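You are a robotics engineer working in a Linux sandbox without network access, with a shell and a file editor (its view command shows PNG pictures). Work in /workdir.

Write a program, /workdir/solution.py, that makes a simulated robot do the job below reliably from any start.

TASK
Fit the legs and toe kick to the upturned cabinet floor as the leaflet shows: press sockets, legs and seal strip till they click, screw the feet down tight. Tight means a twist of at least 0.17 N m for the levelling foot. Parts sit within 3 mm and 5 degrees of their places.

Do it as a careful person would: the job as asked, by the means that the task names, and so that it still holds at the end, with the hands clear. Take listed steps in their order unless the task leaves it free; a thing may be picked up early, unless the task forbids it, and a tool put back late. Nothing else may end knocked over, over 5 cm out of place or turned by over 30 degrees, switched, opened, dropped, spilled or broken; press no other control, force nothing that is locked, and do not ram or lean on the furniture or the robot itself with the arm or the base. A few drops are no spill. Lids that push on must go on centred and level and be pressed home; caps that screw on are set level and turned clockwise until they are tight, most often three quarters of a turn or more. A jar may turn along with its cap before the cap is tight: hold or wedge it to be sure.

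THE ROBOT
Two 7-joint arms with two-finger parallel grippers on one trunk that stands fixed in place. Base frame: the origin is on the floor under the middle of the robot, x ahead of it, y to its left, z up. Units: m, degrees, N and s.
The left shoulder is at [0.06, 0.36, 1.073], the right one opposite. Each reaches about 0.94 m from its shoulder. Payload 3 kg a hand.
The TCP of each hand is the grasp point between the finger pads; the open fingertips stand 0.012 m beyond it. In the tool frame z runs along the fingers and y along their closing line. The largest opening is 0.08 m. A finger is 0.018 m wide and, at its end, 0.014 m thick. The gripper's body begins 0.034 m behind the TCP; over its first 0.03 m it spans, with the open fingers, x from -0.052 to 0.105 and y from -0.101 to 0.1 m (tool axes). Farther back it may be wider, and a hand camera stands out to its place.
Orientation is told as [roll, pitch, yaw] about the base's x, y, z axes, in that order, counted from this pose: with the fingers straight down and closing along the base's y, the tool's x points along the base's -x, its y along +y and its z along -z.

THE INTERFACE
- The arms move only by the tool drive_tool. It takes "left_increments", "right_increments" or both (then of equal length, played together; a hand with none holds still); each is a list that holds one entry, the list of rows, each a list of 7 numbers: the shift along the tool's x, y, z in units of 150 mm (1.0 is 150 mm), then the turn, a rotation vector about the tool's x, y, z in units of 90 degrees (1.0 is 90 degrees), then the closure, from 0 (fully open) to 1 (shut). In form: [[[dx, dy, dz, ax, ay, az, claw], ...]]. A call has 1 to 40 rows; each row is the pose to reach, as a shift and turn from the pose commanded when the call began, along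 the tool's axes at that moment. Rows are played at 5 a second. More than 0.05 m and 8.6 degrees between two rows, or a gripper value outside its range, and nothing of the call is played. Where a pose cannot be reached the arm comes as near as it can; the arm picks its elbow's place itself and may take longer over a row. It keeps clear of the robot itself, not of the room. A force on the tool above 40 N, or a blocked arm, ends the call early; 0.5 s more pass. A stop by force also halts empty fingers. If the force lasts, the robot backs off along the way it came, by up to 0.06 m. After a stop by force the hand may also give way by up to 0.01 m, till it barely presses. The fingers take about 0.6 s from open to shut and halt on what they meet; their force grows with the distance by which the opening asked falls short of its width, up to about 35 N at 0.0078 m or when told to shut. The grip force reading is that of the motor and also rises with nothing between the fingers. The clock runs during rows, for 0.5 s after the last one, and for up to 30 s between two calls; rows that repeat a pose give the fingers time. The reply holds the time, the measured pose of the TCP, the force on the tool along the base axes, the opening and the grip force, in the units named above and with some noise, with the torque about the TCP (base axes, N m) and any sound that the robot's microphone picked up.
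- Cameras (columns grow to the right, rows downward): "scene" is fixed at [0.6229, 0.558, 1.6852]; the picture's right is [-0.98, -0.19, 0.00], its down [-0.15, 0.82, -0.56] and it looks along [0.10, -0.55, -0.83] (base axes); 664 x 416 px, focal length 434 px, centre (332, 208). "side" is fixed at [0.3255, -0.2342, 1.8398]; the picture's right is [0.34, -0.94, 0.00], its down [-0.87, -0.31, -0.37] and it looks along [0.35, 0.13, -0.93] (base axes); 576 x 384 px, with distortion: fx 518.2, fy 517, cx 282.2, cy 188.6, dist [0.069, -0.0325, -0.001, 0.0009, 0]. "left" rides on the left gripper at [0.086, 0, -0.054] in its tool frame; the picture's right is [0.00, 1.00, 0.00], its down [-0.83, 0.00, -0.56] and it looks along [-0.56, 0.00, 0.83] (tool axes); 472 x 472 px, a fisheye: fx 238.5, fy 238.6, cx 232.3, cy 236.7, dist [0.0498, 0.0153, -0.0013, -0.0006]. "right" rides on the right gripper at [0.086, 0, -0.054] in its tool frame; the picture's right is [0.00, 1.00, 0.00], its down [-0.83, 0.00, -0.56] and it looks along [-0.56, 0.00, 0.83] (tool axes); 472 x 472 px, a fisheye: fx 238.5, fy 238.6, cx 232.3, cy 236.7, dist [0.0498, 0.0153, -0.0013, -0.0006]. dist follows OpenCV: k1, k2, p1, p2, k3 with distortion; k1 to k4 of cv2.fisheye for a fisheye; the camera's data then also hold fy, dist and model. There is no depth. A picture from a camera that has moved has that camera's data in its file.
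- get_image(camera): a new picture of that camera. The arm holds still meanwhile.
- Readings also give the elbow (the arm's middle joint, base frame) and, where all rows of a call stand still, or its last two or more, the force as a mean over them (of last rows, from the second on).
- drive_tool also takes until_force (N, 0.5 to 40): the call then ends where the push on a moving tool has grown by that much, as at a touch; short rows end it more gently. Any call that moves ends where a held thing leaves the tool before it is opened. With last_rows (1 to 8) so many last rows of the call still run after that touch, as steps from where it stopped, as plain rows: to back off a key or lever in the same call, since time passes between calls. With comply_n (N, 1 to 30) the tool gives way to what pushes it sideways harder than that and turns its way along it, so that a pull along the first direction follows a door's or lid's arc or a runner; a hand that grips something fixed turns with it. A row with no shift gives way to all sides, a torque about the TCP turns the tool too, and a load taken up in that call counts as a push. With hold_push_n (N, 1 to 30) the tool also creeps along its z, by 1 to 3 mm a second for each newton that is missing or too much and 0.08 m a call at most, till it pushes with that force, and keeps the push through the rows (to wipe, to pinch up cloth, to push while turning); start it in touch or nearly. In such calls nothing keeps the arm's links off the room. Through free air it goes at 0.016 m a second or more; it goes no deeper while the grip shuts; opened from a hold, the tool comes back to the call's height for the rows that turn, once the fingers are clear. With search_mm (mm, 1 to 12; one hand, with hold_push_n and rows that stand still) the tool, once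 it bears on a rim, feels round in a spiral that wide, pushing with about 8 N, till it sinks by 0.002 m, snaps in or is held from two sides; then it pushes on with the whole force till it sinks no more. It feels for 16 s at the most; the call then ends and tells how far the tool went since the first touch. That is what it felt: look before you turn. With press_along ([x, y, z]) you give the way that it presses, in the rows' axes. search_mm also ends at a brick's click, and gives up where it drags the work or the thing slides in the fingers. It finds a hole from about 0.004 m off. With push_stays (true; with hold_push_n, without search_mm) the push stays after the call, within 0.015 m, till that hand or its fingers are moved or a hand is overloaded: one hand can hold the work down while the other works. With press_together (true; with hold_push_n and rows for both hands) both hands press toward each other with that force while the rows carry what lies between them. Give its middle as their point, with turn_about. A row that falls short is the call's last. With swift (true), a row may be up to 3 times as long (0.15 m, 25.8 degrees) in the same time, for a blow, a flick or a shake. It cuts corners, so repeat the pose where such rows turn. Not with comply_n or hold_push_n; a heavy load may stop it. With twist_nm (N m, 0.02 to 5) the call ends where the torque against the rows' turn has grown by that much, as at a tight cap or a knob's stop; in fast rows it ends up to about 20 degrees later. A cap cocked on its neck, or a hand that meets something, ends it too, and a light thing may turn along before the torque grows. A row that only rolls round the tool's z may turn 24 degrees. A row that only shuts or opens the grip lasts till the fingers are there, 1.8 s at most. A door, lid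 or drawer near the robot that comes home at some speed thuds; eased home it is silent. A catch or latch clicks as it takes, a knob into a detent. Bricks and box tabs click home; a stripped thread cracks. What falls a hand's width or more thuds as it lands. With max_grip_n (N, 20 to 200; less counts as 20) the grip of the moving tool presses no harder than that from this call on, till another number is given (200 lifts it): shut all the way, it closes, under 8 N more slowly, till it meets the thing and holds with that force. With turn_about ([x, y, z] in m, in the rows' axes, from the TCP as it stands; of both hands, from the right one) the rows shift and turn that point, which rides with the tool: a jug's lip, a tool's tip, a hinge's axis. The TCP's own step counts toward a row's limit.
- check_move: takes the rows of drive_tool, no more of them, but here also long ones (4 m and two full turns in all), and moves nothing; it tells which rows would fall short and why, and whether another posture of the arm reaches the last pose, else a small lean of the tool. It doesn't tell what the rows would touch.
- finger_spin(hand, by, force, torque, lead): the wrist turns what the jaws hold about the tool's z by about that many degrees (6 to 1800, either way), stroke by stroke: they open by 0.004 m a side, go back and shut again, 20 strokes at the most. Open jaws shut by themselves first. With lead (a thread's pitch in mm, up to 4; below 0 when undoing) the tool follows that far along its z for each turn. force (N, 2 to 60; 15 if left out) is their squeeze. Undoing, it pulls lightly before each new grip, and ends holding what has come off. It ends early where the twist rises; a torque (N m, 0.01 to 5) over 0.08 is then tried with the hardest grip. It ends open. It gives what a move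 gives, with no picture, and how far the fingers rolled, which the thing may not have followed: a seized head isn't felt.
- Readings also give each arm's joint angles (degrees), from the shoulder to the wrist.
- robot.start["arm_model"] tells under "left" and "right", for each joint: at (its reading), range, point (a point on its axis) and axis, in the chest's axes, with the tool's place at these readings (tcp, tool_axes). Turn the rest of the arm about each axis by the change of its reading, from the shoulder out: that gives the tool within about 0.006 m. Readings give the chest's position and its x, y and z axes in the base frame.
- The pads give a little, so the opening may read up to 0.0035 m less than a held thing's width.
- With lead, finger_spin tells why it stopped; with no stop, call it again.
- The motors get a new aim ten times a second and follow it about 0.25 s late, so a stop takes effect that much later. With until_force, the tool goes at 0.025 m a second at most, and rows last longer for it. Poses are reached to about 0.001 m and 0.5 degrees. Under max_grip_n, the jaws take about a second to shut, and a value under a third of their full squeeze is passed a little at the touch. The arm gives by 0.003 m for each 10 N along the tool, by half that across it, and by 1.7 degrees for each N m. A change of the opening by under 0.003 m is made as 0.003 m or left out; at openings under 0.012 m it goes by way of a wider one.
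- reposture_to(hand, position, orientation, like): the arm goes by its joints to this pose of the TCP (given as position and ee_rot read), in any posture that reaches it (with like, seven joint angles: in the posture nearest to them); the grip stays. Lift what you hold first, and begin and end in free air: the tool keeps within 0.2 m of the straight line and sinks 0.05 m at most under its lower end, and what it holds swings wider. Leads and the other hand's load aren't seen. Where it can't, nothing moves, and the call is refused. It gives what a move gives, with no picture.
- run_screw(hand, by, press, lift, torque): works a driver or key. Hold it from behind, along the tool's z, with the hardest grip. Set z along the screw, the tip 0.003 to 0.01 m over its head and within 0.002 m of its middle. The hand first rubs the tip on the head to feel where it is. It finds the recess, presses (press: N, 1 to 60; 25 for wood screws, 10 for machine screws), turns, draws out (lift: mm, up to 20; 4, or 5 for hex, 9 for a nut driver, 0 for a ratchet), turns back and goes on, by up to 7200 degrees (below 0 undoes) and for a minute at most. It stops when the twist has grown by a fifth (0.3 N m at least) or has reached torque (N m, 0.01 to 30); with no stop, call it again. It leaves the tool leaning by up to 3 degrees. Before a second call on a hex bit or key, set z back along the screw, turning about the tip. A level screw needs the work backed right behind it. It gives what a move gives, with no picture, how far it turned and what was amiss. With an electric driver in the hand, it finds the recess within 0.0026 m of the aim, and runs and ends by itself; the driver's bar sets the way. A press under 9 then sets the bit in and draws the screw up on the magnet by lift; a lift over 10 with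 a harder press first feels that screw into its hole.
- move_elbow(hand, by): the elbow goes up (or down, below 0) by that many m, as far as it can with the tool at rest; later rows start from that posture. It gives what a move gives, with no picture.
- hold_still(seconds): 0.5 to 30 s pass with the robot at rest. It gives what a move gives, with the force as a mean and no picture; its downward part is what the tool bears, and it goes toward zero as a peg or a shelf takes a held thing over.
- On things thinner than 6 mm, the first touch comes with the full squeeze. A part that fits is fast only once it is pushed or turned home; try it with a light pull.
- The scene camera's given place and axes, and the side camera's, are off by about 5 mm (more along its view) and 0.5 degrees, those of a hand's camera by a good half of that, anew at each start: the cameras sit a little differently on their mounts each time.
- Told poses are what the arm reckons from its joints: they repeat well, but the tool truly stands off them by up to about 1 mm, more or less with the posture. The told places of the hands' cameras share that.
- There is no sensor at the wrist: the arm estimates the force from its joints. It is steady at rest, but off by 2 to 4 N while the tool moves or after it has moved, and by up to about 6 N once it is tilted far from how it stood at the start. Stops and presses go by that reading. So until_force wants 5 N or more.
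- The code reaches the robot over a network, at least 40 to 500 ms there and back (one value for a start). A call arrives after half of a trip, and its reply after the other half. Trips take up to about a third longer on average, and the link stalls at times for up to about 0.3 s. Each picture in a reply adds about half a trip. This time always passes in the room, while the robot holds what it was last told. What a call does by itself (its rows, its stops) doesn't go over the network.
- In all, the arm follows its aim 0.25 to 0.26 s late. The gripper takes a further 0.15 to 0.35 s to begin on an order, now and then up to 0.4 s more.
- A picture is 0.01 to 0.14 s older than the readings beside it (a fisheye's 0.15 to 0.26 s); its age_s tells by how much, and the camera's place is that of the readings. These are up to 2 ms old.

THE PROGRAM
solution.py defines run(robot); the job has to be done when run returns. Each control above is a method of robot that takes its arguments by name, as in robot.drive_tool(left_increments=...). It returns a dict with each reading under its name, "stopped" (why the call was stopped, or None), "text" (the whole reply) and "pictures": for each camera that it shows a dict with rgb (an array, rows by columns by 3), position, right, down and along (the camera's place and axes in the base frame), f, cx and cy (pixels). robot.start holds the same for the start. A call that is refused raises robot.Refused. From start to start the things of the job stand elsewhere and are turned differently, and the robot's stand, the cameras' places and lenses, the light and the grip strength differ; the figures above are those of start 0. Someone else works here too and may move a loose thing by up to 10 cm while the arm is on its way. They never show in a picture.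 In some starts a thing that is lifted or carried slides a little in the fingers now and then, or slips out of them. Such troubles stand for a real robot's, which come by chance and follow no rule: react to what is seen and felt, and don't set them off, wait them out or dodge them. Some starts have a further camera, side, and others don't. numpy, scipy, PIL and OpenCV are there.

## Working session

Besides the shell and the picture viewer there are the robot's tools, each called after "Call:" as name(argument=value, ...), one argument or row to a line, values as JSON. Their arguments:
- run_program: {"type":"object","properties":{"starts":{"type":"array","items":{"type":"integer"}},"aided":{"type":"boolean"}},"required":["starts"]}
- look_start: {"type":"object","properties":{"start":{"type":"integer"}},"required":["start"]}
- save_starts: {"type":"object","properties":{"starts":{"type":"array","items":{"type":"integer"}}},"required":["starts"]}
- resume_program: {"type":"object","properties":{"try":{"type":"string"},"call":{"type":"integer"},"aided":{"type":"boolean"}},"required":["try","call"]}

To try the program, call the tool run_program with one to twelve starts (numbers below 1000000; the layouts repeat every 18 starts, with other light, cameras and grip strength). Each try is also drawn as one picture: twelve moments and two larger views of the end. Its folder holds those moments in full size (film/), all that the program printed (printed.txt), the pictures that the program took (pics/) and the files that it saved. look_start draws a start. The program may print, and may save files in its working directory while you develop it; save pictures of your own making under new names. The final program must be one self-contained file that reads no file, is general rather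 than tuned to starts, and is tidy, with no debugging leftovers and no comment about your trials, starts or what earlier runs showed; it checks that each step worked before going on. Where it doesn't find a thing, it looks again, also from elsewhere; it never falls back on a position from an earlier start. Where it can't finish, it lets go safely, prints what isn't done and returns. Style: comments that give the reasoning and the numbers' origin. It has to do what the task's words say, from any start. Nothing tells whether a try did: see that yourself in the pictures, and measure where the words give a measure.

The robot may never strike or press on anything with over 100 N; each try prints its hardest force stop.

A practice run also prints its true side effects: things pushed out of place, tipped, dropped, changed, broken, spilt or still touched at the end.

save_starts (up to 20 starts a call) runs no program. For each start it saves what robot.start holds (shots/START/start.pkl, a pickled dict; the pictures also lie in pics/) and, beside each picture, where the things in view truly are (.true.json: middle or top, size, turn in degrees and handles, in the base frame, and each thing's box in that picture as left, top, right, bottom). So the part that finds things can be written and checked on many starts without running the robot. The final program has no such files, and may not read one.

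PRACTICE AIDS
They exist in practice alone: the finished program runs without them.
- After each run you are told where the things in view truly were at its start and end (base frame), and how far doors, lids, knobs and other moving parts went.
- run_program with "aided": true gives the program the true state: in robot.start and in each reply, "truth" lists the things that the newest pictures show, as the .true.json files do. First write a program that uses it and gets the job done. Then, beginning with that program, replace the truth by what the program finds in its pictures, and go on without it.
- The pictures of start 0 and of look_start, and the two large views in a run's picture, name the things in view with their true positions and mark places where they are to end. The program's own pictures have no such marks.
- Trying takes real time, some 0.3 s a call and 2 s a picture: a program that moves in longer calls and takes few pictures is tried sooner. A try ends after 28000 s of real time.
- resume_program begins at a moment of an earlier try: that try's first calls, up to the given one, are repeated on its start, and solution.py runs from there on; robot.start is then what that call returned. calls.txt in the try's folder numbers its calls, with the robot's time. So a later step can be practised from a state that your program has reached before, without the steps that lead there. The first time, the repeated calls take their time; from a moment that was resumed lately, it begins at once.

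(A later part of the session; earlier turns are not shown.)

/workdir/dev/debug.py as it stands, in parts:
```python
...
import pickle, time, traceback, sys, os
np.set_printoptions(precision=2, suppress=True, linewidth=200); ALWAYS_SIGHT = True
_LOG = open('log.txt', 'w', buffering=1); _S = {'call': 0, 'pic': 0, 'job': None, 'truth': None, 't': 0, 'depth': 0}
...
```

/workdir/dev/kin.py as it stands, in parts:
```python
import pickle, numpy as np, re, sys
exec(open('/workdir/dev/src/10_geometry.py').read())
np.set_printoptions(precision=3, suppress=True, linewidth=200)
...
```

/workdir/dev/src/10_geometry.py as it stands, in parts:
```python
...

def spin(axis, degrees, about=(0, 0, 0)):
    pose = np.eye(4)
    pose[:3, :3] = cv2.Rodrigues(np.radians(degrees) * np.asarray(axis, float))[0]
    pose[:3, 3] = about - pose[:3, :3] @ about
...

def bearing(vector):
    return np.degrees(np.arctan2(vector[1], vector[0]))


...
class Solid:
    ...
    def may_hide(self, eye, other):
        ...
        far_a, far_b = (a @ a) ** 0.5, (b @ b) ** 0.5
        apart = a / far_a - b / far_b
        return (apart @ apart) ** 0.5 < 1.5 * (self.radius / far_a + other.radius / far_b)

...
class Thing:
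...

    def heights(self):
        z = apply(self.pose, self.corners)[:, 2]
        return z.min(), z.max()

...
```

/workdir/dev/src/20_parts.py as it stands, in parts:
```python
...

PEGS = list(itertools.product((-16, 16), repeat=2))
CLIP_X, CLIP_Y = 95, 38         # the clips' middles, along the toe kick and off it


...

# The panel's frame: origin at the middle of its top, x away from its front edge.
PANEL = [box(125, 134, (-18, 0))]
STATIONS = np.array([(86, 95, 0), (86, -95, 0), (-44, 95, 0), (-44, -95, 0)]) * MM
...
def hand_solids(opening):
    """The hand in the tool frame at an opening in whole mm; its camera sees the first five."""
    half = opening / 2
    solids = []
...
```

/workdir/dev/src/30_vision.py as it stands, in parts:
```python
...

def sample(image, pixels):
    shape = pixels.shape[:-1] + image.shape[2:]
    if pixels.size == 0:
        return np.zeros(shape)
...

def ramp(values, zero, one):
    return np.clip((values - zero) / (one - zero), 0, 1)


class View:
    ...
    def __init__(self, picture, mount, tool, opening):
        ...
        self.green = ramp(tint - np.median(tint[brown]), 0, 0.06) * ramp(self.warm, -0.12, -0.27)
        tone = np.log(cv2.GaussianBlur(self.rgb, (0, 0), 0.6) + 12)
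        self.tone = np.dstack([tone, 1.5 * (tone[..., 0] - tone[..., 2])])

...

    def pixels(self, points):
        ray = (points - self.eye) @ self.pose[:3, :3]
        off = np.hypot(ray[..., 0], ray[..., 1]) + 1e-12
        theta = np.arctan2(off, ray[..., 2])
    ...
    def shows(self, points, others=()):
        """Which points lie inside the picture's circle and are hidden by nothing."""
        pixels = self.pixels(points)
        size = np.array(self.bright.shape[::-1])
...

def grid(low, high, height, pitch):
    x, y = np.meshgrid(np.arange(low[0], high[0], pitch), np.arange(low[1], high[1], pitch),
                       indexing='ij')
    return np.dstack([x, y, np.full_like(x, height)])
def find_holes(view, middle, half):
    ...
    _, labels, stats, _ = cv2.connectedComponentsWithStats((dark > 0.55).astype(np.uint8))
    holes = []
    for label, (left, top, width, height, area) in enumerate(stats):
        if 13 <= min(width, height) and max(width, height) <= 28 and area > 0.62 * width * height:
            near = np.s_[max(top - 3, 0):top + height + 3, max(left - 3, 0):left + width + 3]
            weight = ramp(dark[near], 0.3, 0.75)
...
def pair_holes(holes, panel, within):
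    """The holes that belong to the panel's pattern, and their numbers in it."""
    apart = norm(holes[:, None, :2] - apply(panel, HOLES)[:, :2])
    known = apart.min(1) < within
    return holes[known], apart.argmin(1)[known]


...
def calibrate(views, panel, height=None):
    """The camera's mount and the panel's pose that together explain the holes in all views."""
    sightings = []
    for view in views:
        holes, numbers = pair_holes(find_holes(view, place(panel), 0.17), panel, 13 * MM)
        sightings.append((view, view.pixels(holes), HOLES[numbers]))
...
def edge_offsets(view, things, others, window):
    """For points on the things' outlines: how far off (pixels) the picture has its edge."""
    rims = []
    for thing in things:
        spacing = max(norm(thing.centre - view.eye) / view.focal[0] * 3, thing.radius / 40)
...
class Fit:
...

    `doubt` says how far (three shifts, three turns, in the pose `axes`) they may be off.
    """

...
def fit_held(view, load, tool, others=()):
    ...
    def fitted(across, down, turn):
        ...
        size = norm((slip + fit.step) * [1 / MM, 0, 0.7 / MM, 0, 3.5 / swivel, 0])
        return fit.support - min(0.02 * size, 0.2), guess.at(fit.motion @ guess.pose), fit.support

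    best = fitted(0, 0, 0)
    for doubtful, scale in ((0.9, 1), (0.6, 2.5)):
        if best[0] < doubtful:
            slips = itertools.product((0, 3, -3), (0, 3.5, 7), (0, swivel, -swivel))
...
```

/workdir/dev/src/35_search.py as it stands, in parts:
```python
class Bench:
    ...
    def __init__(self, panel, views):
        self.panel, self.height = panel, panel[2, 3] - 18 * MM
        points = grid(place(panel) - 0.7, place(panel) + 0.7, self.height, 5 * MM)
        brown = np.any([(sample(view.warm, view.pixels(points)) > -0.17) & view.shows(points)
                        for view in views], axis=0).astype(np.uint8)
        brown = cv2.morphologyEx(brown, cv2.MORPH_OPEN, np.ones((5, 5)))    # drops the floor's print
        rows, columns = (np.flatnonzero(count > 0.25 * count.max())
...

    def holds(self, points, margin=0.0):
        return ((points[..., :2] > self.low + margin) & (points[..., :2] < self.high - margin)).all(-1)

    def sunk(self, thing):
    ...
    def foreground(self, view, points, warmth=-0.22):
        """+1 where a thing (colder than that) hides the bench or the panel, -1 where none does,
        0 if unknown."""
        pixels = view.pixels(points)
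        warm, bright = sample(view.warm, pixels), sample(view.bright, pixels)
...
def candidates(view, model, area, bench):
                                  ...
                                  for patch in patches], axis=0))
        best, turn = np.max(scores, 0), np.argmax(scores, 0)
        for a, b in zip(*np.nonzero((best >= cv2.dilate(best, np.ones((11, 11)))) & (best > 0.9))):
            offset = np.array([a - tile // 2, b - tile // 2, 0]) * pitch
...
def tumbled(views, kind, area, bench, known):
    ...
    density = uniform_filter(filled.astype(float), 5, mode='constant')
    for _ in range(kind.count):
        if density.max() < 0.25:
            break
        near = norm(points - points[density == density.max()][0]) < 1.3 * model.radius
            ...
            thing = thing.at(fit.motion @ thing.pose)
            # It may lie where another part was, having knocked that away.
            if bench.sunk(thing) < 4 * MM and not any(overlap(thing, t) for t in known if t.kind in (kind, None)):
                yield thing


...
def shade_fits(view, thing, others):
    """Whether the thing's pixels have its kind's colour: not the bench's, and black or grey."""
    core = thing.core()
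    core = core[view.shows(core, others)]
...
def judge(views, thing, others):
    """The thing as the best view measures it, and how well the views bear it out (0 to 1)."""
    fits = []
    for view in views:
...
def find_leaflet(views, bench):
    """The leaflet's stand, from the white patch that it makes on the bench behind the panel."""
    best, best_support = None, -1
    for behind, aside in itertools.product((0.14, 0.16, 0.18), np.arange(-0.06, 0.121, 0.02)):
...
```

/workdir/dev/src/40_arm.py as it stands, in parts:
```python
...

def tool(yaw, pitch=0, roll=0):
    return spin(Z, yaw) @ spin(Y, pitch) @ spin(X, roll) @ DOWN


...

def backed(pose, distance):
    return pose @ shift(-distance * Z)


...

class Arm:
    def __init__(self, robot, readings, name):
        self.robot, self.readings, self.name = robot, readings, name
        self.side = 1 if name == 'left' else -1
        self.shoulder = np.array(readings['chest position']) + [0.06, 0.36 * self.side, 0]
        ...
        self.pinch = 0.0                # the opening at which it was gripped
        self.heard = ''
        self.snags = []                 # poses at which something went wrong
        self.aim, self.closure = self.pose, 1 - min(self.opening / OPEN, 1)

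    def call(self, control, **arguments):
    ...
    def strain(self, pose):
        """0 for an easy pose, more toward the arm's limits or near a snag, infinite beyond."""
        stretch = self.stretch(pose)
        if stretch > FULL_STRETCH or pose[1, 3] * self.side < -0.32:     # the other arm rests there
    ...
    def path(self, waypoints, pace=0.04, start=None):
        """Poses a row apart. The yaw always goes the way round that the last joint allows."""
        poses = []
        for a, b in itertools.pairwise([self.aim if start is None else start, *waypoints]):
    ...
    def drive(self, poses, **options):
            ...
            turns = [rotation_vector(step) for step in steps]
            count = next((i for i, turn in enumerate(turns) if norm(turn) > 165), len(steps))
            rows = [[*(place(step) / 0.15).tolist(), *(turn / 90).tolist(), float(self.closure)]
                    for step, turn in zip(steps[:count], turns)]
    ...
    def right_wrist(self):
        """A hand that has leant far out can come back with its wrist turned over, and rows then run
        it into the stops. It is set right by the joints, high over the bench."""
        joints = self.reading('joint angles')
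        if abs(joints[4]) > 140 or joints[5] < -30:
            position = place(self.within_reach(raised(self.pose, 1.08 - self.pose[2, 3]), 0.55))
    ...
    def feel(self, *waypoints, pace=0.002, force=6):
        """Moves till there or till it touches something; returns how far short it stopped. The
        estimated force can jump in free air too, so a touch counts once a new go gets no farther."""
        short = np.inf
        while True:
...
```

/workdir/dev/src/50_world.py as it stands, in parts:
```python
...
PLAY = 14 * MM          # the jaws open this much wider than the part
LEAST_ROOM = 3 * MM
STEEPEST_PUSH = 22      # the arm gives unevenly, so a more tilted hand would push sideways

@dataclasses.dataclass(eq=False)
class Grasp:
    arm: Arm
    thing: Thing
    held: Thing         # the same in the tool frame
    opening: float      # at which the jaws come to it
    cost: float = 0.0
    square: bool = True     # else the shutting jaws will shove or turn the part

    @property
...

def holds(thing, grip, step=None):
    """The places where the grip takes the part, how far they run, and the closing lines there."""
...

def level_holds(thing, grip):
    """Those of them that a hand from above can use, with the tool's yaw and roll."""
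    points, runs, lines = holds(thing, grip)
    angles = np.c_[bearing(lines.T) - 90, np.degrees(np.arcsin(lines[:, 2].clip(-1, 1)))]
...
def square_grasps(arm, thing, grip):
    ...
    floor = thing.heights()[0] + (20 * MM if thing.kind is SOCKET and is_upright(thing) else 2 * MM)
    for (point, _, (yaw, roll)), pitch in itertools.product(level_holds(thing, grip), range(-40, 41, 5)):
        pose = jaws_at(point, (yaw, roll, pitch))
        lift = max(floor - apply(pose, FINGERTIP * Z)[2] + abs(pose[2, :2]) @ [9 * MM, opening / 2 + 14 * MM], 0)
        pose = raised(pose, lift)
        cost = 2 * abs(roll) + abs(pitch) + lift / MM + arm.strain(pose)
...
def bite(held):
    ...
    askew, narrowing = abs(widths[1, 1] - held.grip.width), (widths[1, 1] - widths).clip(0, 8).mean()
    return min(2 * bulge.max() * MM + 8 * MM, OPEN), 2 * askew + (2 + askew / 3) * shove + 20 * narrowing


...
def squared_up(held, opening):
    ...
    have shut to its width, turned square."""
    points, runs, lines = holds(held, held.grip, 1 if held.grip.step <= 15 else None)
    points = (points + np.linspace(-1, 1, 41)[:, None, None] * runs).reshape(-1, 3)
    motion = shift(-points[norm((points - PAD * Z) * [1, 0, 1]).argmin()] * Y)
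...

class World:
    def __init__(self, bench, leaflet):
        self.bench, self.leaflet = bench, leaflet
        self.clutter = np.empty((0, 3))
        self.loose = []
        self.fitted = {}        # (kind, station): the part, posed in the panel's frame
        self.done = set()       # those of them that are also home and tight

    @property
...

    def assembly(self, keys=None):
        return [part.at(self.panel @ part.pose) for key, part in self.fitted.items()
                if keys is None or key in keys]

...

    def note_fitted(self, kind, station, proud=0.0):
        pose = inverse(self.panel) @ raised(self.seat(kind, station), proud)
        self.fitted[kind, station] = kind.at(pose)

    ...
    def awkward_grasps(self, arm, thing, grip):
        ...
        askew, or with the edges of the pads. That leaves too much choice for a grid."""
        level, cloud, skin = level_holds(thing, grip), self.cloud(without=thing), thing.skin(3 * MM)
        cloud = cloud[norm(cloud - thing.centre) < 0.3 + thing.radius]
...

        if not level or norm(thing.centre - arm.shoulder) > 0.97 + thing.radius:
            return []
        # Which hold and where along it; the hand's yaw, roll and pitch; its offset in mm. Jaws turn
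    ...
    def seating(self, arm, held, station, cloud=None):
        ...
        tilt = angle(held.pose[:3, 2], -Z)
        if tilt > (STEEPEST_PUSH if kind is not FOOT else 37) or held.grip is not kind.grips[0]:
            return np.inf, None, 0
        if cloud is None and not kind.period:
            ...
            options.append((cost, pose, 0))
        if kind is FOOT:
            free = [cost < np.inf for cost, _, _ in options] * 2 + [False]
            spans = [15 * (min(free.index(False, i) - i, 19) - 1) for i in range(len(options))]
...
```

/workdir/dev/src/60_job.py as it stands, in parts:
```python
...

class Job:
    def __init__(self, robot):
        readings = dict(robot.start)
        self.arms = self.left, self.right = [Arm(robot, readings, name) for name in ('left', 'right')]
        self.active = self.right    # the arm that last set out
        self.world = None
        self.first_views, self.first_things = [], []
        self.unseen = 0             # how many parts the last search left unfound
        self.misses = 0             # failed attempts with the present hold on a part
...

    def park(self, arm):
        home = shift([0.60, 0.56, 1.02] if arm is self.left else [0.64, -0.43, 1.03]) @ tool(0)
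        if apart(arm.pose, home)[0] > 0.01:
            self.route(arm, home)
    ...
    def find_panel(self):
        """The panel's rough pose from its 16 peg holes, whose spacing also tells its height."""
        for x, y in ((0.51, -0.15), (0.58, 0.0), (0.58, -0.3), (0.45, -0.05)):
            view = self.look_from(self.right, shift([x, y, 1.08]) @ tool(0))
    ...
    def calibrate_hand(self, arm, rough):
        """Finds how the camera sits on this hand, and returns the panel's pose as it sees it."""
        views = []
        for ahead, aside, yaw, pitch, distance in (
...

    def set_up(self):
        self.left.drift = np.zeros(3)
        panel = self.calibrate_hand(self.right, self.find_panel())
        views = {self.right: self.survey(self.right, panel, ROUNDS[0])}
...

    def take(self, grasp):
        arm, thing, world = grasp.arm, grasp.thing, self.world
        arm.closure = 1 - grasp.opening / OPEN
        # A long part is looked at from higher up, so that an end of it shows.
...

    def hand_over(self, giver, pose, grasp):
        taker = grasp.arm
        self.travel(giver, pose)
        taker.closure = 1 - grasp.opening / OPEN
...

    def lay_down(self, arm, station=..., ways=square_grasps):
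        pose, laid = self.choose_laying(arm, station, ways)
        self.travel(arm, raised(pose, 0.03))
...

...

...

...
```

```bash
cd /workdir; grep -h "fit sight_foot" runs/044_*/log.txt | sed 's/.*step \[\([^]]*\)\].*seen/\1/' | awk '{printf "%.1f(%s,%s) ", $3+4, $7, $9}'; echo; grep -h "  stroke" runs/044_*/log.txt | awk '$NF>0.15{printf "%s/%s ", $(NF-2), $NF}'; echo; ls shots | tr '\n' ' '; ls shots/1 shots/1/pics; ls v | head -50 | tr '\n' ' '
```

```text
-0.4(1.00,0.72) 0.2(1.00,0.92) 0.7(1.00,0.82) 0.0(1.00,0.72) -0.3(1.00,0.78) 0.2(1.00,0.84) 0.4(1.00,0.91) -0.1(1.00,0.75) -0.5(1.00,0.89) -0.7(1.00,0.77) -0.2(1.00,0.77) 0.1(1.00,0.69) 1.1(1.00,0.90) 0.4(1.00,0.87) 0.2(1.00,0.84) 0.1(1.00,0.78) -0.1(1.00,0.88) -0.4(1.00,0.86) 0.3(1.00,0.88) -0.1(1.00,0.72) -0.3(1.00,0.83) 0.0(1.00,0.86) 0.3(1.00,0.92) -0.3(1.00,0.77) 0.6(1.00,0.86) 0.5(1.00,0.93) 0.4(1.00,0.88) 0.5(1.00,0.79) 0.1(1.00,0.72) 0.8(1.00,0.94) 0.6(1.00,0.90) -0.1(1.00,0.78) 0.4(1.00,0.92) 0.0(1.00,0.87) 0.6(1.00,0.77) -0.1(1.00,0.86) 1.0(1.00,0.93) 0.5(1.00,0.92) 1.2(1.00,0.90) 0.8(1.00,0.90) 0.5(1.00,0.79) 0.6(1.00,0.91) 0.6(1.00,0.88) 0.3(1.00,0.83) 0.2(1.00,0.80) 0.0(1.00,0.82) 0.2(1.00,0.91) 0.1(1.00,0.90) 
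2.4/0.75 2.6/0.56 3.2/0.72 2.1/0.63 1.7/0.59 1.1/0.36 1.0/0.36 1.0/0.34 -0.2/0.42 -1.1/0.47 -0.1/0.52 0.0/0.56 0.1/0.76 -0.3/0.51 -1.1/0.58 -0.9/0.68 1.0/0.54 1.2/0.51 0.9/0.79 -0.8/0.53 0.2/0.50 0.1/0.70 0.5/0.57 -0.7/0.57 1.3/0.66 0.7/0.41 1.9/0.73 1.4/0.19 1.9/0.41 -0.3/0.71 0.4/0.46 0.4/0.52 -0.1/0.57 -0.6/0.51 -0.0/0.57 0.0/0.67 0.8/0.28 -0.2/0.42 -1.0/0.48 -0.3/0.42 0.1/0.76 1.4/0.50 1.5/0.45 0.4/0.51 -0.0/0.73 0.5/0.61 0.9/0.45 0.2/0.60 0.6/0.60 
0 1 10 11 12 13 14 15 16 17 2 3 4 5 6 7 8 9 shots/1:
pics
start.pkl

shots/1/pics:
000_left.json
000_left.png
000_left.true.json
000_right.json
000_right.png
000_right.true.json
000_scene.json
000_scene.png
000_scene.true.json
000_side.json
000_side.png
000_side.true.json
a.png b.png c.png d.png l003.png l006.png l017.png l019.png l021.png sc0.png sc1.png sc2.png 
```

```bash
cd /workdir; grep -h "  stroke" runs/044_*/log.txt runs/030_*/log.txt | awk '{print $(NF-2), $NF}' | python3 -c "
import sys,numpy as np
a=np.loadtxt(sys.stdin); lo=a[a[:,1]<0.26]
print(len(a),len(lo),lo[:,1].mean(),lo[:,1].std(),np.sort(lo[:,1])[-15:],np.sort(lo[:,1])[:8]); print(np.sort(a[a[:,1]>=0.26][:,1])[:15])"
cd /workdir/dev; cat > t57.py <<'E'
import cv2,json,numpy as np
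tiles=[]
for s in range(18):
    im=cv2.imread(f'/workdir/shots/{s}/pics/000_scene.png'); j=json.load(open(f'/workdir/shots/{s}/pics/000_scene.json'))
    off=np.array([0.05,-0.05,0]) if s==5 else np.zeros(3)
    o=np.array([0.688+0.16,-0.085+0.03,0.72])+off
    u,v=np.meshgrid(np.linspace(0.24,-0.24,420),np.linspace(1.05,-0.05,300))
    P=o+u[...,None]*[0,1,0]+v[...,None]*np.array([0.193,0,0.265])
    d=P-np.array(j['position']); x=d@j['right']; y=d@j['down']; z=d@j['along']
    tiles.append(cv2.remap(im,(j['cx']+j['f']*x/z).astype('f'),(j['cy']+j['f']*y/z).astype('f'),cv2.INTER_CUBIC))
cv2.imwrite('/workdir/v/a.png',np.vstack([np.hstack(tiles[i:i+3]) for i in range(0,18,3)][:6]))
E
python3 t57.py
```

```text
444 357 0.02291316526610644 0.036628588891121104 [0.08 0.08 0.08 0.08 0.09 0.1  0.1  0.1  0.11 0.13 0.13 0.17 0.19 0.2
 0.25] [-0.14 -0.13 -0.09 -0.08 -0.08 -0.07 -0.07 -0.07]
[0.28 0.34 0.36 0.36 0.41 0.41 0.42 0.42 0.42 0.44 0.45 0.45 0.45 0.46
 0.47]
```

View /workdir/v/a.png

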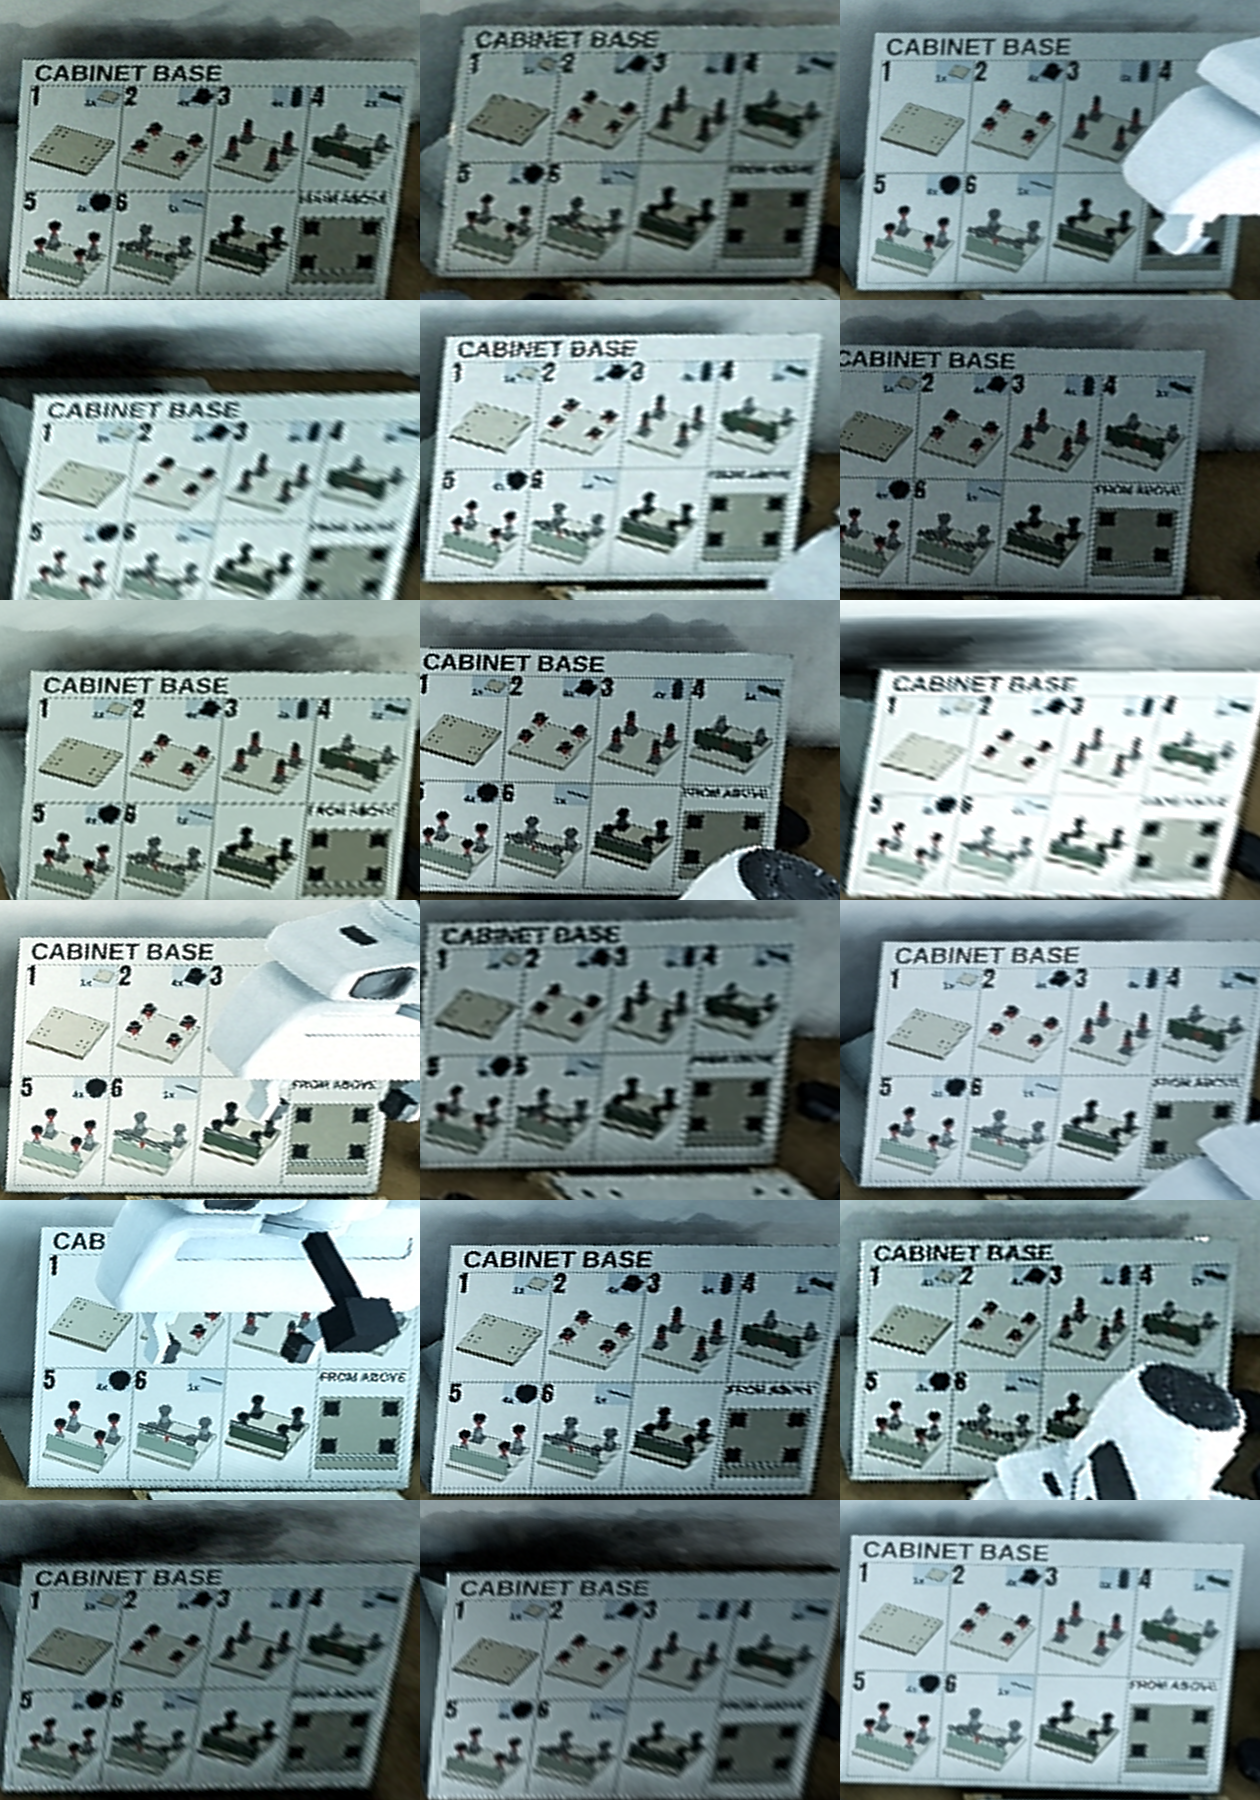

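```bash
cd /workdir/dev; cp -r src /tmp/src_before_tidy; cp -r src ../dev/src_044; cat sub.py; cat undefined.py | head -30; cat src/*.py | awk 'length>110{print FILENAME": "NR": "$0}' | cut -c1-170
```

```text
def sub(p,*pairs):
    p='/workdir/dev/'+p; s=open(p).read()
    for a,b in pairs:
        assert s.count(a)==1,(p,a,s.count(a))
        s=s.replace(a,b)
    open(p,'w').write(s)
def between(p,start,end,new):
    p='/workdir/dev/'+p; s=open(p).read(); assert s.count(start)==1,(start,s.count(start))
    a=s.index(start); b=s.index(end,a) if end else len(s)
    open(p,'w').write(s[:a]+new+s[b:])
import ast,builtins,sys,symtable
src=open('/workdir/solution.py').read()
t=symtable.symtable(src,'s','exec'); G={s.get_name() for s in t.get_symbols() if s.is_assigned() or s.is_imported() or s.is_namespace()}
def walk(x):
    for s in x.get_symbols():
        if s.is_global() and s.is_referenced() and s.get_name() not in G and not hasattr(builtins,s.get_name()): print('undefined',x.get_name(),s.get_name())
    for c in x.get_children(): walk(c)
walk(t)
import re
for n in sorted(G):
    if len(re.findall(r'\b'+n+r'\b',src))<2: print('unused',n)
for n in set(re.findall(r'def (\w+)',src)):
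    if len(re.findall(r'\b'+n+r'\b',src))<2 and not n.startswith('__'): print('unused def',n)
-: 632:         cv2.fillConvexPoly(covered, cv2.convexHull((cells[:, 1::-1] * 8).round().astype(np.int32)), 1, shift=3)
-: 759:             if bench.sunk(thing) < 4 * MM and not any(overlap(thing, t) for t in known if t.kind in (kind, None)):
-: 767:     return (thing.kind is BOARD) * np.mean(seen * ramp(sample(view.bright, view.pixels(clips)), 0.9, 0.5) * 2 - seen)
-: 824:         judged.sort(key=lambda entry: -entry[1] - 0.2 * sum(clips_seen(view, entry[0], before) for view in views))
-: 1136:     rows = [(apply(pose, np.multiply(handle, MM)), pose[:3, :3] @ grip.run * MM, pose[:3, :3] @ grip.across * side)
-: 1163:         lift = max(floor - apply(pose, FINGERTIP * Z)[2] + abs(pose[2, :2]) @ [9 * MM, opening / 2 + 14 * MM], 0)
-: 1338:             amiss = [arm.stretch(pose) - FULL_STRETCH + 2 * MM, thing.heights()[0] + 2 * MM - fingers.heights()[0],
-: 1342:             cost += min(arm.strain(pose), 200) / 3 + norm(choice[4:] * [0.1, 1, 0, 1]) + 50 * np.maximum(amiss, 0).sum() / MM
-: 1777:             grasp = self.choose_grasp(strips, square_grasps) or self.choose_grasp(strips, self.world.awkward_grasps)
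-: 1906:             ways = [spin(Z, -turn, axis) @ raised(start, proud + 4 * MM) for turn in np.arange(0, span + 1, 6.5)]
-: 2003:                 self.persist(lambda: self.advance(*step), lambda: step in self.world.done or self.fruitless > 2, 20)
```

```bash
cd /workdir/dev; cat > src/00_header.py <<'E'
"""Fits sockets, legs, toe kick, feet and seal strip to the upturned cabinet floor, in the leaflet's order.

Only the hands' cameras are used. They are calibrated on the panel's peg holes, the parts are found by
colour, and their poses are measured by fitting the outlines of simple models to the edges in the pictures.

The job goes on in small steps, each chosen from what is then held and known: take a part, hand it over or
lay it down to get a better hold, rake it in if it lies out of reach, fit it. Every step is checked: a part
is looked at before it is gripped and again in the jaws, a push fit has to click, the toe kick has to sink
to the panel, and a foot has to hold against the twist and be seen on its seat. A step that fails raises
Trouble; the hands then back off, what has gone astray is looked for, and the next step is chosen anew.
"""
E
cat > /tmp/tidy1.py <<'E'
import sys; sys.path.insert(0,'/workdir/dev')
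from sub import *
sub('src/10_geometry.py',
("""def spin(axis, degrees, about=(0, 0, 0)):
""","""def spin(axis, degrees, about=(0, 0, 0)):
    \"\"\"A turn round an axis through a point.\"\"\"
"""),
("""def bearing(vector):
""","""def bearing(vector):
    \"\"\"Its direction as seen from above.\"\"\"
"""),
("""        apart = a / far_a - b / far_b
        return (apart @ apart) ** 0.5 <""","""        between = a / far_a - b / far_b
        return (between @ between) ** 0.5 <"""),
("""    def heights(self):
""","""    def heights(self):
        \"\"\"Of its lowest and its highest point.\"\"\"
"""),
)
sub('src/20_parts.py',
("""PEGS = list(itertools.product((-16, 16), repeat=2))
CLIP_X, CLIP_Y = 95, 38         # the clips' middles, along the toe kick and off it
""","""PEGS = list(itertools.product((-16, 16), repeat=2))     # under a socket's plate
CLIP_X, CLIP_Y = 95, 38                                 # the clips' middles, along the toe kick and off it
"""),
("""# The panel's frame: origin at the middle of its top, x away from its front edge.
""","""# The panel's frame: origin at the middle of its top, x away from its front edge. A station is the
# place for a socket, with its leg and foot. Four blocks on the bench hold the panel's corners.
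"""),
("""    \"\"\"The hand in the tool frame at an opening in whole mm; its camera sees the first five.\"\"\"
""","""    \"\"\"The hand in the tool frame at an opening in whole mm, from the gripper's data and pictures of
    it. The first five solids, fingers and body, are those that its own camera sees.\"\"\"
"""),
)
sub('src/30_vision.py',
("""def sample(image, pixels):
""","""def sample(image, pixels):
    \"\"\"The image's values at an array of places (column, row) between its pixels.\"\"\"
"""),
("""def ramp(values, zero, one):
""","""def ramp(values, zero, one):
    \"\"\"A soft threshold: 0 up to one value, 1 from the other on.\"\"\"
"""),
("""        tone = np.log(cv2.GaussianBlur(self.rgb, (0, 0), 0.6) + 12)
""","""        # Edges are sought in the logarithms of red, green and blue, and in the warmth.
        tone = np.log(cv2.GaussianBlur(self.rgb, (0, 0), 0.6) + 12)
"""),
("""    def pixels(self, points):
""","""    def pixels(self, points):
        \"\"\"Where the points are in the picture, by OpenCV's fisheye model.\"\"\"
"""),
("""        \"\"\"Which points lie inside the picture's circle and are hidden by nothing.\"\"\"
""","""        \"\"\"Which points lie inside the picture's circle (61 degrees) and are hidden by nothing.\"\"\"
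"""),
("""def grid(low, high, height, pitch):
""","""def grid(low, high, height, pitch):
    \"\"\"Points on a level plane between two corners.\"\"\"
"""),
("""    holes = []
    for label, (left, top, width, height, area) in enumerate(stats):
""","""    holes = []
    for label, (left, top, width, height, area) in enumerate(stats):
        # A hole is 19 cells wide, and a disc fills 0.79 of its box.
"""),
("""    apart = norm(holes[:, None, :2] - apply(panel, HOLES)[:, :2])
    known = apart.min(1) < within
    return holes[known], apart.argmin(1)[known]
""","""    distances = norm(holes[:, None, :2] - apply(panel, HOLES)[:, :2])
    known = distances.min(1) < within
    return holes[known], distances.argmin(1)[known]
"""),
("""    \"\"\"The camera's mount and the panel's pose that together explain the holes in all views.\"\"\"
    sightings = []
    for view in views:
""","""    \"\"\"The camera's mount and the panel's pose that together explain the holes in all views, or None
    if they do not do so to a third of a pixel. The panel's height may be given.\"\"\"
    sightings = []
    for view in views:      # the holes are 32 mm apart, so within 13 mm none is taken for the next
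"""),
("""    \"\"\"For points on the things' outlines: how far off (pixels) the picture has its edge.\"\"\"
    rims = []
""","""    \"\"\"Seeks the picture's edges within a window (m) round the things' outlines. Returns the points in
    sight, how a shift of each moves it outward in the picture, how far out (pixels) its edge is, how
    clear that is, and the count of all points.\"\"\"
    rims = []
"""),
("""    `doubt` says how far (three shifts, three turns, in the pose `axes`) they may be off.
""","""    `doubt` says how far (three shifts, three turns, in the pose `axes`) they may be off. The edges are
    sought within ever narrower `windows` (mm), and each round is a robust least-squares step.
"""),
("""        return fit.support - min(0.02 * size, 0.2), guess.at(fit.motion @ guess.pose), fit.support

    best = fitted(0, 0, 0)
""","""        return fit.support - min(0.02 * size, 0.2), guess.at(fit.motion @ guess.pose), fit.support

    # The worse the unslipped part fits, the farther off the fit is started again.
    best = fitted(0, 0, 0)
"""),
)
sub('src/35_search.py',
("""        points = grid(place(panel) - 0.7, place(panel) + 0.7, self.height, 5 * MM)
        brown = np.any([(sample(view.warm, view.pixels(points)) > -0.17) & view.shows(points)
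""","""        points = grid(place(panel) - 0.7, place(panel) + 0.7, self.height, 5 * MM)
        # It reaches as far as rows and columns of this map are brown for a good part.
        brown = np.any([(sample(view.warm, view.pixels(points)) > -0.17) & view.shows(points)
"""),
("""    def holds(self, points, margin=0.0):
""","""    def holds(self, points, margin=0.0):
        \"\"\"Which points lie over the bench, that far from its edges.\"\"\"
"""),
("""        0 if unknown.\"\"\"
""","""        0 if unknown. The usual limit is halfway between the bench's warmth and a grey part's.\"\"\"
"""),
("""        cv2.fillConvexPoly(covered, cv2.convexHull((cells[:, 1::-1] * 8).round().astype(np.int32)), 1, shift=3)
""","""        eighths = (cells[:, 1::-1] * 8).round().astype(np.int32)
        cv2.fillConvexPoly(covered, cv2.convexHull(eighths), 1, shift=3)
"""),
("""        best, turn = np.max(scores, 0), np.argmax(scores, 0)
""","""        # A full match scores 1.7, and a patch that is filled all over 0.3.
        best, turn = np.max(scores, 0), np.argmax(scores, 0)
"""),
("""    for _ in range(kind.count):
        if density.max() < 0.25:
""","""    for _ in range(kind.count):
        if density.max() < 0.25:        # of a 30 mm cube; even the thin strip fills more
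"""),
("""            # It may lie where another part was, having knocked that away.
            if bench.sunk(thing) < 4 * MM and not any(overlap(thing, t) for t in known if t.kind in (kind, None)):
                yield thing
""","""            # It may lie where a part of another kind was, having knocked that away.
            clashes = any(overlap(thing, other) for other in known if other.kind in (kind, None))
            if bench.sunk(thing) < 4 * MM and not clashes:
                yield thing
"""),
("""    return (thing.kind is BOARD) * np.mean(seen * ramp(sample(view.bright, view.pixels(clips)), 0.9, 0.5) * 2 - seen)
""","""    black = ramp(sample(view.bright, view.pixels(clips)), 0.9, 0.5)
    return (thing.kind is BOARD) * np.mean(seen * (2 * black - 1))
"""),
("""    \"\"\"Whether the thing's pixels have its kind's colour: not the bench's, and black or grey.\"\"\"
""","""    \"\"\"Whether the thing's pixels have its kind's colour: colder than the bench, and black, grey or
    green. A leg has to be colder still, or a shadow of its size would pass for one.\"\"\"
"""),
("""    \"\"\"The thing as the best view measures it, and how well the views bear it out (0 to 1).\"\"\"
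""","""    \"\"\"The thing as the best view measures it, and how well the views bear it out (0 to 1). Near views
    that show much of it count most.\"\"\"
"""),
("""        judged.sort(key=lambda entry: -entry[1] - 0.2 * sum(clips_seen(view, entry[0], before) for view in views))
        for thing, support in judged:
""","""        judged.sort(key=lambda entry: -entry[1] - 0.2 * sum(clips_seen(v, entry[0], before) for v in views))
        for thing, support in judged:       # most of a true part's outline lies on edges
"""),
("""    \"\"\"The leaflet's stand, from the white patch that it makes on the bench behind the panel.\"\"\"
""","""    \"\"\"The leaflet's stand, from its outline. The fit is started from many places behind the panel.\"\"\"
"""),
)
sub('src/40_arm.py',
("""def tool(yaw, pitch=0, roll=0):
""","""def tool(yaw, pitch=0, roll=0):
    \"\"\"The tool's orientation from the angles that the robot tells.\"\"\"
"""),
("""def backed(pose, distance):
""","""def backed(pose, distance):
    \"\"\"The tool's pose drawn back along its fingers.\"\"\"
"""),
("""class Arm:
""","""class Arm:
    \"\"\"One arm with its hand and camera. Both arms share the robot's newest readings.\"\"\"

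"""),
("""        self.heard = ''
        self.snags = []                 # poses at which something went wrong
        self.aim, self.closure = self.pose, 1 - min(self.opening / OPEN, 1)
""","""        self.heard = ''                 # the sounds since this was last cleared
        self.snags = []                 # poses at which something went wrong
        self.aim, self.closure = self.pose, 1 - min(self.opening / OPEN, 1)     # as last commanded
"""),
("""        \"\"\"0 for an easy pose, more toward the arm's limits or near a snag, infinite beyond.\"\"\"
""","""        \"\"\"0 for an easy pose, more toward the arm's limits or near a snag, infinite beyond. Some 10
        degrees are kept from the stops of the last two joints.\"\"\"
"""),
("""        \"\"\"Poses a row apart. The yaw always goes the way round that the last joint allows.\"\"\"
""","""        \"\"\"Poses a row apart, at four fifths of the 0.05 m and 8.6 degrees that a row may have. The yaw
        always goes the way round that the last joint allows.\"\"\"
"""),
("""            count = next((i for i, turn in enumerate(turns) if norm(turn) > 165), len(steps))
""","""            # A rotation vector would flip at 180 degrees, so a call ends before that.
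            count = next((i for i, turn in enumerate(turns) if norm(turn) > 165), len(steps))
"""),
("""        \"\"\"A hand that has leant far out can come back with its wrist turned over, and rows then run
        it into the stops. It is set right by the joints, high over the bench.\"\"\"
""","""        \"\"\"A hand that has leant far out can come back with its wrist turned over, and rows then run
        it into the stops. It is set right by the joints, high over the bench, to a posture with the
        elbow up and the fingers down.\"\"\"
"""),
("""        estimated force can jump in free air too, so a touch counts once a new go gets no farther.\"\"\"
""","""        estimated force is off by up to 4 N and can jump in free air too, so a touch takes 5 N or
        more and counts only once a new go gets no farther.\"\"\"
"""),
)
sub('src/50_world.py',
("""LEAST_ROOM = 3 * MM
""","""LEAST_ROOM = 3 * MM     # the arm's error and the pictures', with a millimetre to spare
"""),
("""class Grasp:
    arm: Arm
    thing: Thing
    held: Thing         # the same in the tool frame
    opening: float      # at which the jaws come to it
    cost: float = 0.0
""","""class Grasp:
    \"\"\"A plan for an arm to take a thing.\"\"\"
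    arm: Arm
    thing: Thing
    held: Thing             # the same in the tool frame
    opening: float          # at which the jaws come to it
    cost: float = 0.0
"""),
("""    rows = [(apply(pose, np.multiply(handle, MM)), pose[:3, :3] @ grip.run * MM, pose[:3, :3] @ grip.across * side)
""","""    rows = [(apply(pose, np.multiply(handle, MM)), pose[:3, :3] @ grip.run * MM,
             pose[:3, :3] @ grip.across * side)
"""),
("def holds(thing, grip, step=None):","def handholds(thing, grip, step=None):"),
("def level_holds(thing, grip):","def level_handholds(thing, grip):"),
("points, runs, lines = holds(thing, grip)","points, runs, lines = handholds(thing, grip)"),
("points, runs, lines = holds(held, held.grip,","points, runs, lines = handholds(held, held.grip,"),
("""    for (point, _, (yaw, roll)), pitch in itertools.product(level_holds(thing, grip), range(-40, 41, 5)):
        pose = jaws_at(point, (yaw, roll, pitch))
        lift = max(floor - apply(pose, FINGERTIP * Z)[2] + abs(pose[2, :2]) @ [9 * MM, opening / 2 + 14 * MM], 0)
""","""    for (point, _, (yaw, roll)), pitch in itertools.product(level_handholds(thing, grip), range(-40, 41, 5)):
        pose = jaws_at(point, (yaw, roll, pitch))
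        lowest = apply(pose, FINGERTIP * Z)[2] - abs(pose[2, :2]) @ [9 * MM, opening / 2 + 14 * MM]
        lift = max(floor - lowest, 0)
"""),
("""    return min(2 * bulge.max() * MM + 8 * MM, OPEN), 2 * askew + (2 + askew / 3) * shove + 20 * narrowing
""","""    opening = min(2 * bulge.max() * MM + 8 * MM, OPEN)
    return opening, 2 * askew + (2 + askew / 3) * shove + 20 * narrowing
"""),
("""    points = (points + np.linspace(-1, 1, 41)""","""    points = (points + np.linspace(-1, 1, 41)"""),
("""class World:
""","""class World:
    \"\"\"What is known of the bench and the things on it.\"\"\"

"""),
("""        self.clutter = np.empty((0, 3))
        self.loose = []
        self.fitted = {}        # (kind, station): the part, posed in the panel's frame
        self.done = set()       # those of them that are also home and tight
""","""        self.clutter = np.empty((0, 3))     # points on things that are not part of the job
        self.loose = []                     # parts that lie about
        self.fitted = {}                    # (kind, station): the part, posed in the panel's frame
        self.done = set()                   # those of them that are also home and tight
"""),
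("""    def assembly(self, keys=None):
""","""    def assembly(self, keys=None):
        \"\"\"The fitted parts where they are in the room.\"\"\"
"""),
("""    def note_fitted(self, kind, station, proud=0.0):
""","""    def note_fitted(self, kind, station, proud=0.0):
        \"\"\"The part is on its seat, or stands that much above it.\"\"\"
"""),
("""        level, cloud, skin = level_holds(thing, grip),""","""        level, cloud, skin = level_handholds(thing, grip),"""),
("""            amiss = [arm.stretch(pose) - FULL_STRETCH + 2 * MM, thing.heights()[0] + 2 * MM - fingers.heights()[0],
                     2.5 * MM""","""            amiss = [arm.stretch(pose) - FULL_STRETCH + 2 * MM,
                     thing.heights()[0] + 2 * MM - fingers.heights()[0],
                     2.5 * MM"""),
("""            cost += min(arm.strain(pose), 200) / 3 + norm(choice[4:] * [0.1, 1, 0, 1]) + 50 * np.maximum(amiss, 0).sum() / MM
""","""            cost += min(arm.strain(pose), 200) / 3 + norm(choice[4:] * [0.1, 1, 0, 1])
            cost += 50 * np.maximum(amiss, 0).sum() / MM
"""),
("""        if not level or norm(thing.centre - arm.shoulder) > 0.97 + thing.radius:
""","""        if not level or norm(thing.centre - arm.shoulder) > 0.97 + thing.radius:      # beyond all reach
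"""),
("""        if tilt > (STEEPEST_PUSH if kind is not FOOT else 37) or held.grip is not kind.grips[0]:
""","""        # A foot is hardly pushed, so its hand may lean farther.
        if tilt > (STEEPEST_PUSH if kind is not FOOT else 37) or held.grip is not kind.grips[0]:
"""),
("""        if kind is FOOT:
            free =""","""        if kind is FOOT:        # the longer a stroke can be, up to 270 degrees, the fewer it takes
            free ="""),
)
sub('src/60_job.py',
("""class Job:
""","""class Job:
    \"\"\"One arm works at a time, while the other waits at its side of the bench.\"\"\"

"""),
("""        self.first_views, self.first_things = [], []
""","""        self.first_views = []       # of the bench as it was at first
        self.first_things = []      # and what they show that is no clutter
"""),
("""    def park(self, arm):
""","""    def park(self, arm):
        \"\"\"High at its own side; the right arm has less room there, for the wall.\"\"\"
"""),
("""        \"\"\"The panel's rough pose from its 16 peg holes, whose spacing also tells its height.\"\"\"
""","""        \"\"\"The panel's rough pose from its 16 peg holes, whose spacing also tells its height. The four
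        views cover what both arms can reach.\"\"\"
"""),
("""        \"\"\"Finds how the camera sits on this hand, and returns the panel's pose as it sees it.\"\"\"
""","""        \"\"\"Finds how the camera sits on this hand, and returns the panel's pose as it sees it. The views
        are turned against each other, which tells the camera's offset from the panel's.\"\"\"
"""),
("""    def set_up(self):
""","""    def set_up(self):
        \"\"\"Calibrates both hands and maps the bench, the parts and whatever else stands there.\"\"\"
"""),
("""    def take(self, grasp):
""","""    def take(self, grasp):
        \"\"\"Checks from close by that the part is still there, measures it anew, grips and lifts it.\"\"\"
"""),
("""    def hand_over(self, giver, pose, grasp):
""","""    def hand_over(self, giver, pose, grasp):
        \"\"\"Passes the part to the other hand, which takes it by its top: so a lying leg is stood up.\"\"\"
"""),
("""    def lay_down(self, arm, station=..., ways=square_grasps):
""","""    def lay_down(self, arm, station=..., ways=square_grasps):
        \"\"\"Lowers the held part till it touches, at a place from which it can be taken in those ways.\"\"\"
"""),
("""            grasp = self.choose_grasp(strips, square_grasps) or self.choose_grasp(strips, self.world.awkward_grasps)
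""","""            grasp = (self.choose_grasp(strips, square_grasps)
                     or self.choose_grasp(strips, self.world.awkward_grasps))
"""),
("""        jobs = [(arm, thing) for thing, arm in itertools.product(things, self.arms)
                if thing.centre[0] > world.panel[0, 3] + 0.15 and thing.radius < 0.1
                and world.raking(arm, RAKE, thing)]
        if not jobs:
            raise Trouble('no part of the next kind is in sight and in reach')
        arm, thing = jobs[0]
        self.take_rake(arm)
        self.travel(arm, raised(world.raking(arm, RAKE, thing)[0], 0.06))
""","""        far = [thing for thing in things if thing.centre[0] > world.panel[0, 3] + 0.15 and thing.radius < 0.1]
        for thing, arm in itertools.product(far, self.arms):
            stroke = world.raking(arm, RAKE, thing)
            if stroke:
                break
        else:
            raise Trouble('no part of the next kind is in sight and in reach')
        self.take_rake(arm)
        self.travel(arm, raised(stroke[0], 0.06))
"""),
("""        \"\"\"Presses the part till it clicks. The strip does so only within 2 mm of its place, and
        nothing guides it lengthwise, so it is also tried a little to either side.\"\"\"
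""","""        \"\"\"Presses the part till it clicks, first with the 30 N that the robot can hold. The strip clicks
        only within 2 mm of its place, and nothing guides it lengthwise, so it is also tried a little to
        either side.\"\"\"
"""),
("""            arm.press([arm.aim] * 5, 2)
""","""            arm.press([arm.aim] * 5, 2)     # eases off before the jaws open
"""),
("""            if arm.pose[2, 3] - pose[2, 3] > (kind.bears + 3) * MM:
""","""            if arm.pose[2, 3] - pose[2, 3] > (kind.bears + 3) * MM:     # it is not even in its seat
"""),
("""        holds = [(arm, from_above(FOOT, 0, pitch)) for arm in self.arms for pitch in range(-30, 31, 5)]
        arm, held = min(holds, key=lambda hold: world.seating(*hold, station, cloud)[0]
                        + 10 * (hold[0] is not self.active))
        _, start, span = world.seating(arm, held, station, cloud)
        if span == 0:
""","""        holds = [(arm, from_above(FOOT, 0, pitch)) for arm in self.arms for pitch in range(-30, 31, 5)]
        arm, held = min(holds, key=lambda hold: world.seating(*hold, station, cloud)[0]
                        + 10 * (hold[0] is not self.active))
        cost, start, span = world.seating(arm, held, station, cloud)
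        if cost == np.inf:
"""),
("""            ways = [spin(Z, -turn, axis) @ raised(start, proud + 4 * MM) for turn in np.arange(0, span + 1, 6.5)]
""","""            lifted = raised(start, proud + 4 * MM)
            ways = [spin(Z, -turn, axis) @ lifted for turn in np.arange(0, span + 1, 6.5)]
"""),
("""            # Under 25 N of grip the pads slip at about 0.5 N m, which spares the thread.
            del world.fitted[FOOT, station]     # till the jaws have found it there
""","""            del world.fitted[FOOT, station]     # till the jaws have found it there
            # Under 25 N of grip the pads slip at about 0.5 N m, which spares the thread.
"""),
("""            if twist > 0.26:        # half as much again as the 0.17 N m asked for
                self.let_go(arm)
                if proud > 4 * MM or ALWAYS_SIGHT:      # jammed, or only the hand's reckoning has drifted?
                    proud = self.sight_foot(arm.look(), station)
                if proud < 4 * MM:
                    return
""","""            if twist > 0.26:        # the 0.17 N m asked for, and three times the reading's noise
                self.let_go(arm)
                proud = self.sight_foot(arm.look(), station)    # a jammed foot would feel tight too
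                if proud < 3 * MM:
                    return
"""),
("""    def install(self, arm, station, pose, span):
""","""    def install(self, arm, station, pose, span):
        \"\"\"Puts the held part on its seat. A foot gets its first stroke, which makes the thread catch.\"\"\"
"""),
("""            if angle(arm.held.pose[:3, 2], -Z) > 40 or arm.held.grip is not kind.grips[0]:
""","""            # Two hands fit on a part only if the first has it from the side or from below.
            if angle(arm.held.pose[:3, 2], -Z) > 40 or arm.held.grip is not kind.grips[0]:
"""),
("""    def work(self):
        if self.persist(self.set_up, lambda: self.world, 3):
            for step in STEPS:
                self.persist(lambda: self.advance(*step), lambda: step in self.world.done or self.fruitless > 2, 20)
                if step not in self.world.done:
                    break
""","""    def work(self):
        \"\"\"The leaflet's steps in their order. A part takes three steps or so if all goes well; it is
        given up after twenty, or after three searches in vain, and then nothing is fitted over the gap.\"\"\"
        if self.persist(self.set_up, lambda: self.world, 3):
            for step in STEPS:
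                self.persist(lambda: self.advance(*step),
                             lambda: step in self.world.done or self.fruitless > 2, 20)
                if step not in self.world.done:
                    break
"""),
("""        \"\"\"Repeats the step till the condition holds, backing off from whatever goes wrong.\"\"\"
        for _ in range(attempts):
            try:
                step()
            except Trouble as trouble:
""","""        \"\"\"Repeats the step till the condition holds, backing off from whatever goes wrong. That
        includes a fit that breaks down on a picture with nothing usable in it.\"\"\"
        for _ in range(attempts):
            try:
                step()
            except (Trouble, ValueError, ArithmeticError, IndexError) as trouble:
"""),
)
E
python3 /tmp/tidy1.py && sed -i 's/; ALWAYS_SIGHT = True//' debug.py && ./build.sh final && python3 undefined.py; awk 'length>110{print NR": "$0}' ../solution.py; grep -n "holds(\|level_holds" t*.py st.py far.py drop.py | head
```

```text
2097 ../solution.py
```

```bash
cd /workdir/dev; cat >> debug.py <<'E'
_back = Job.back_off
def _newback(self):
    if not isinstance(sys.exc_info()[1], Trouble): log('BUG', traceback.format_exc()); _print('BUG', traceback.format_exc()[-400:])
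    _back(self)
Job.back_off = _newback
E
./build.sh
```

```text
2217 ../solution.py
```

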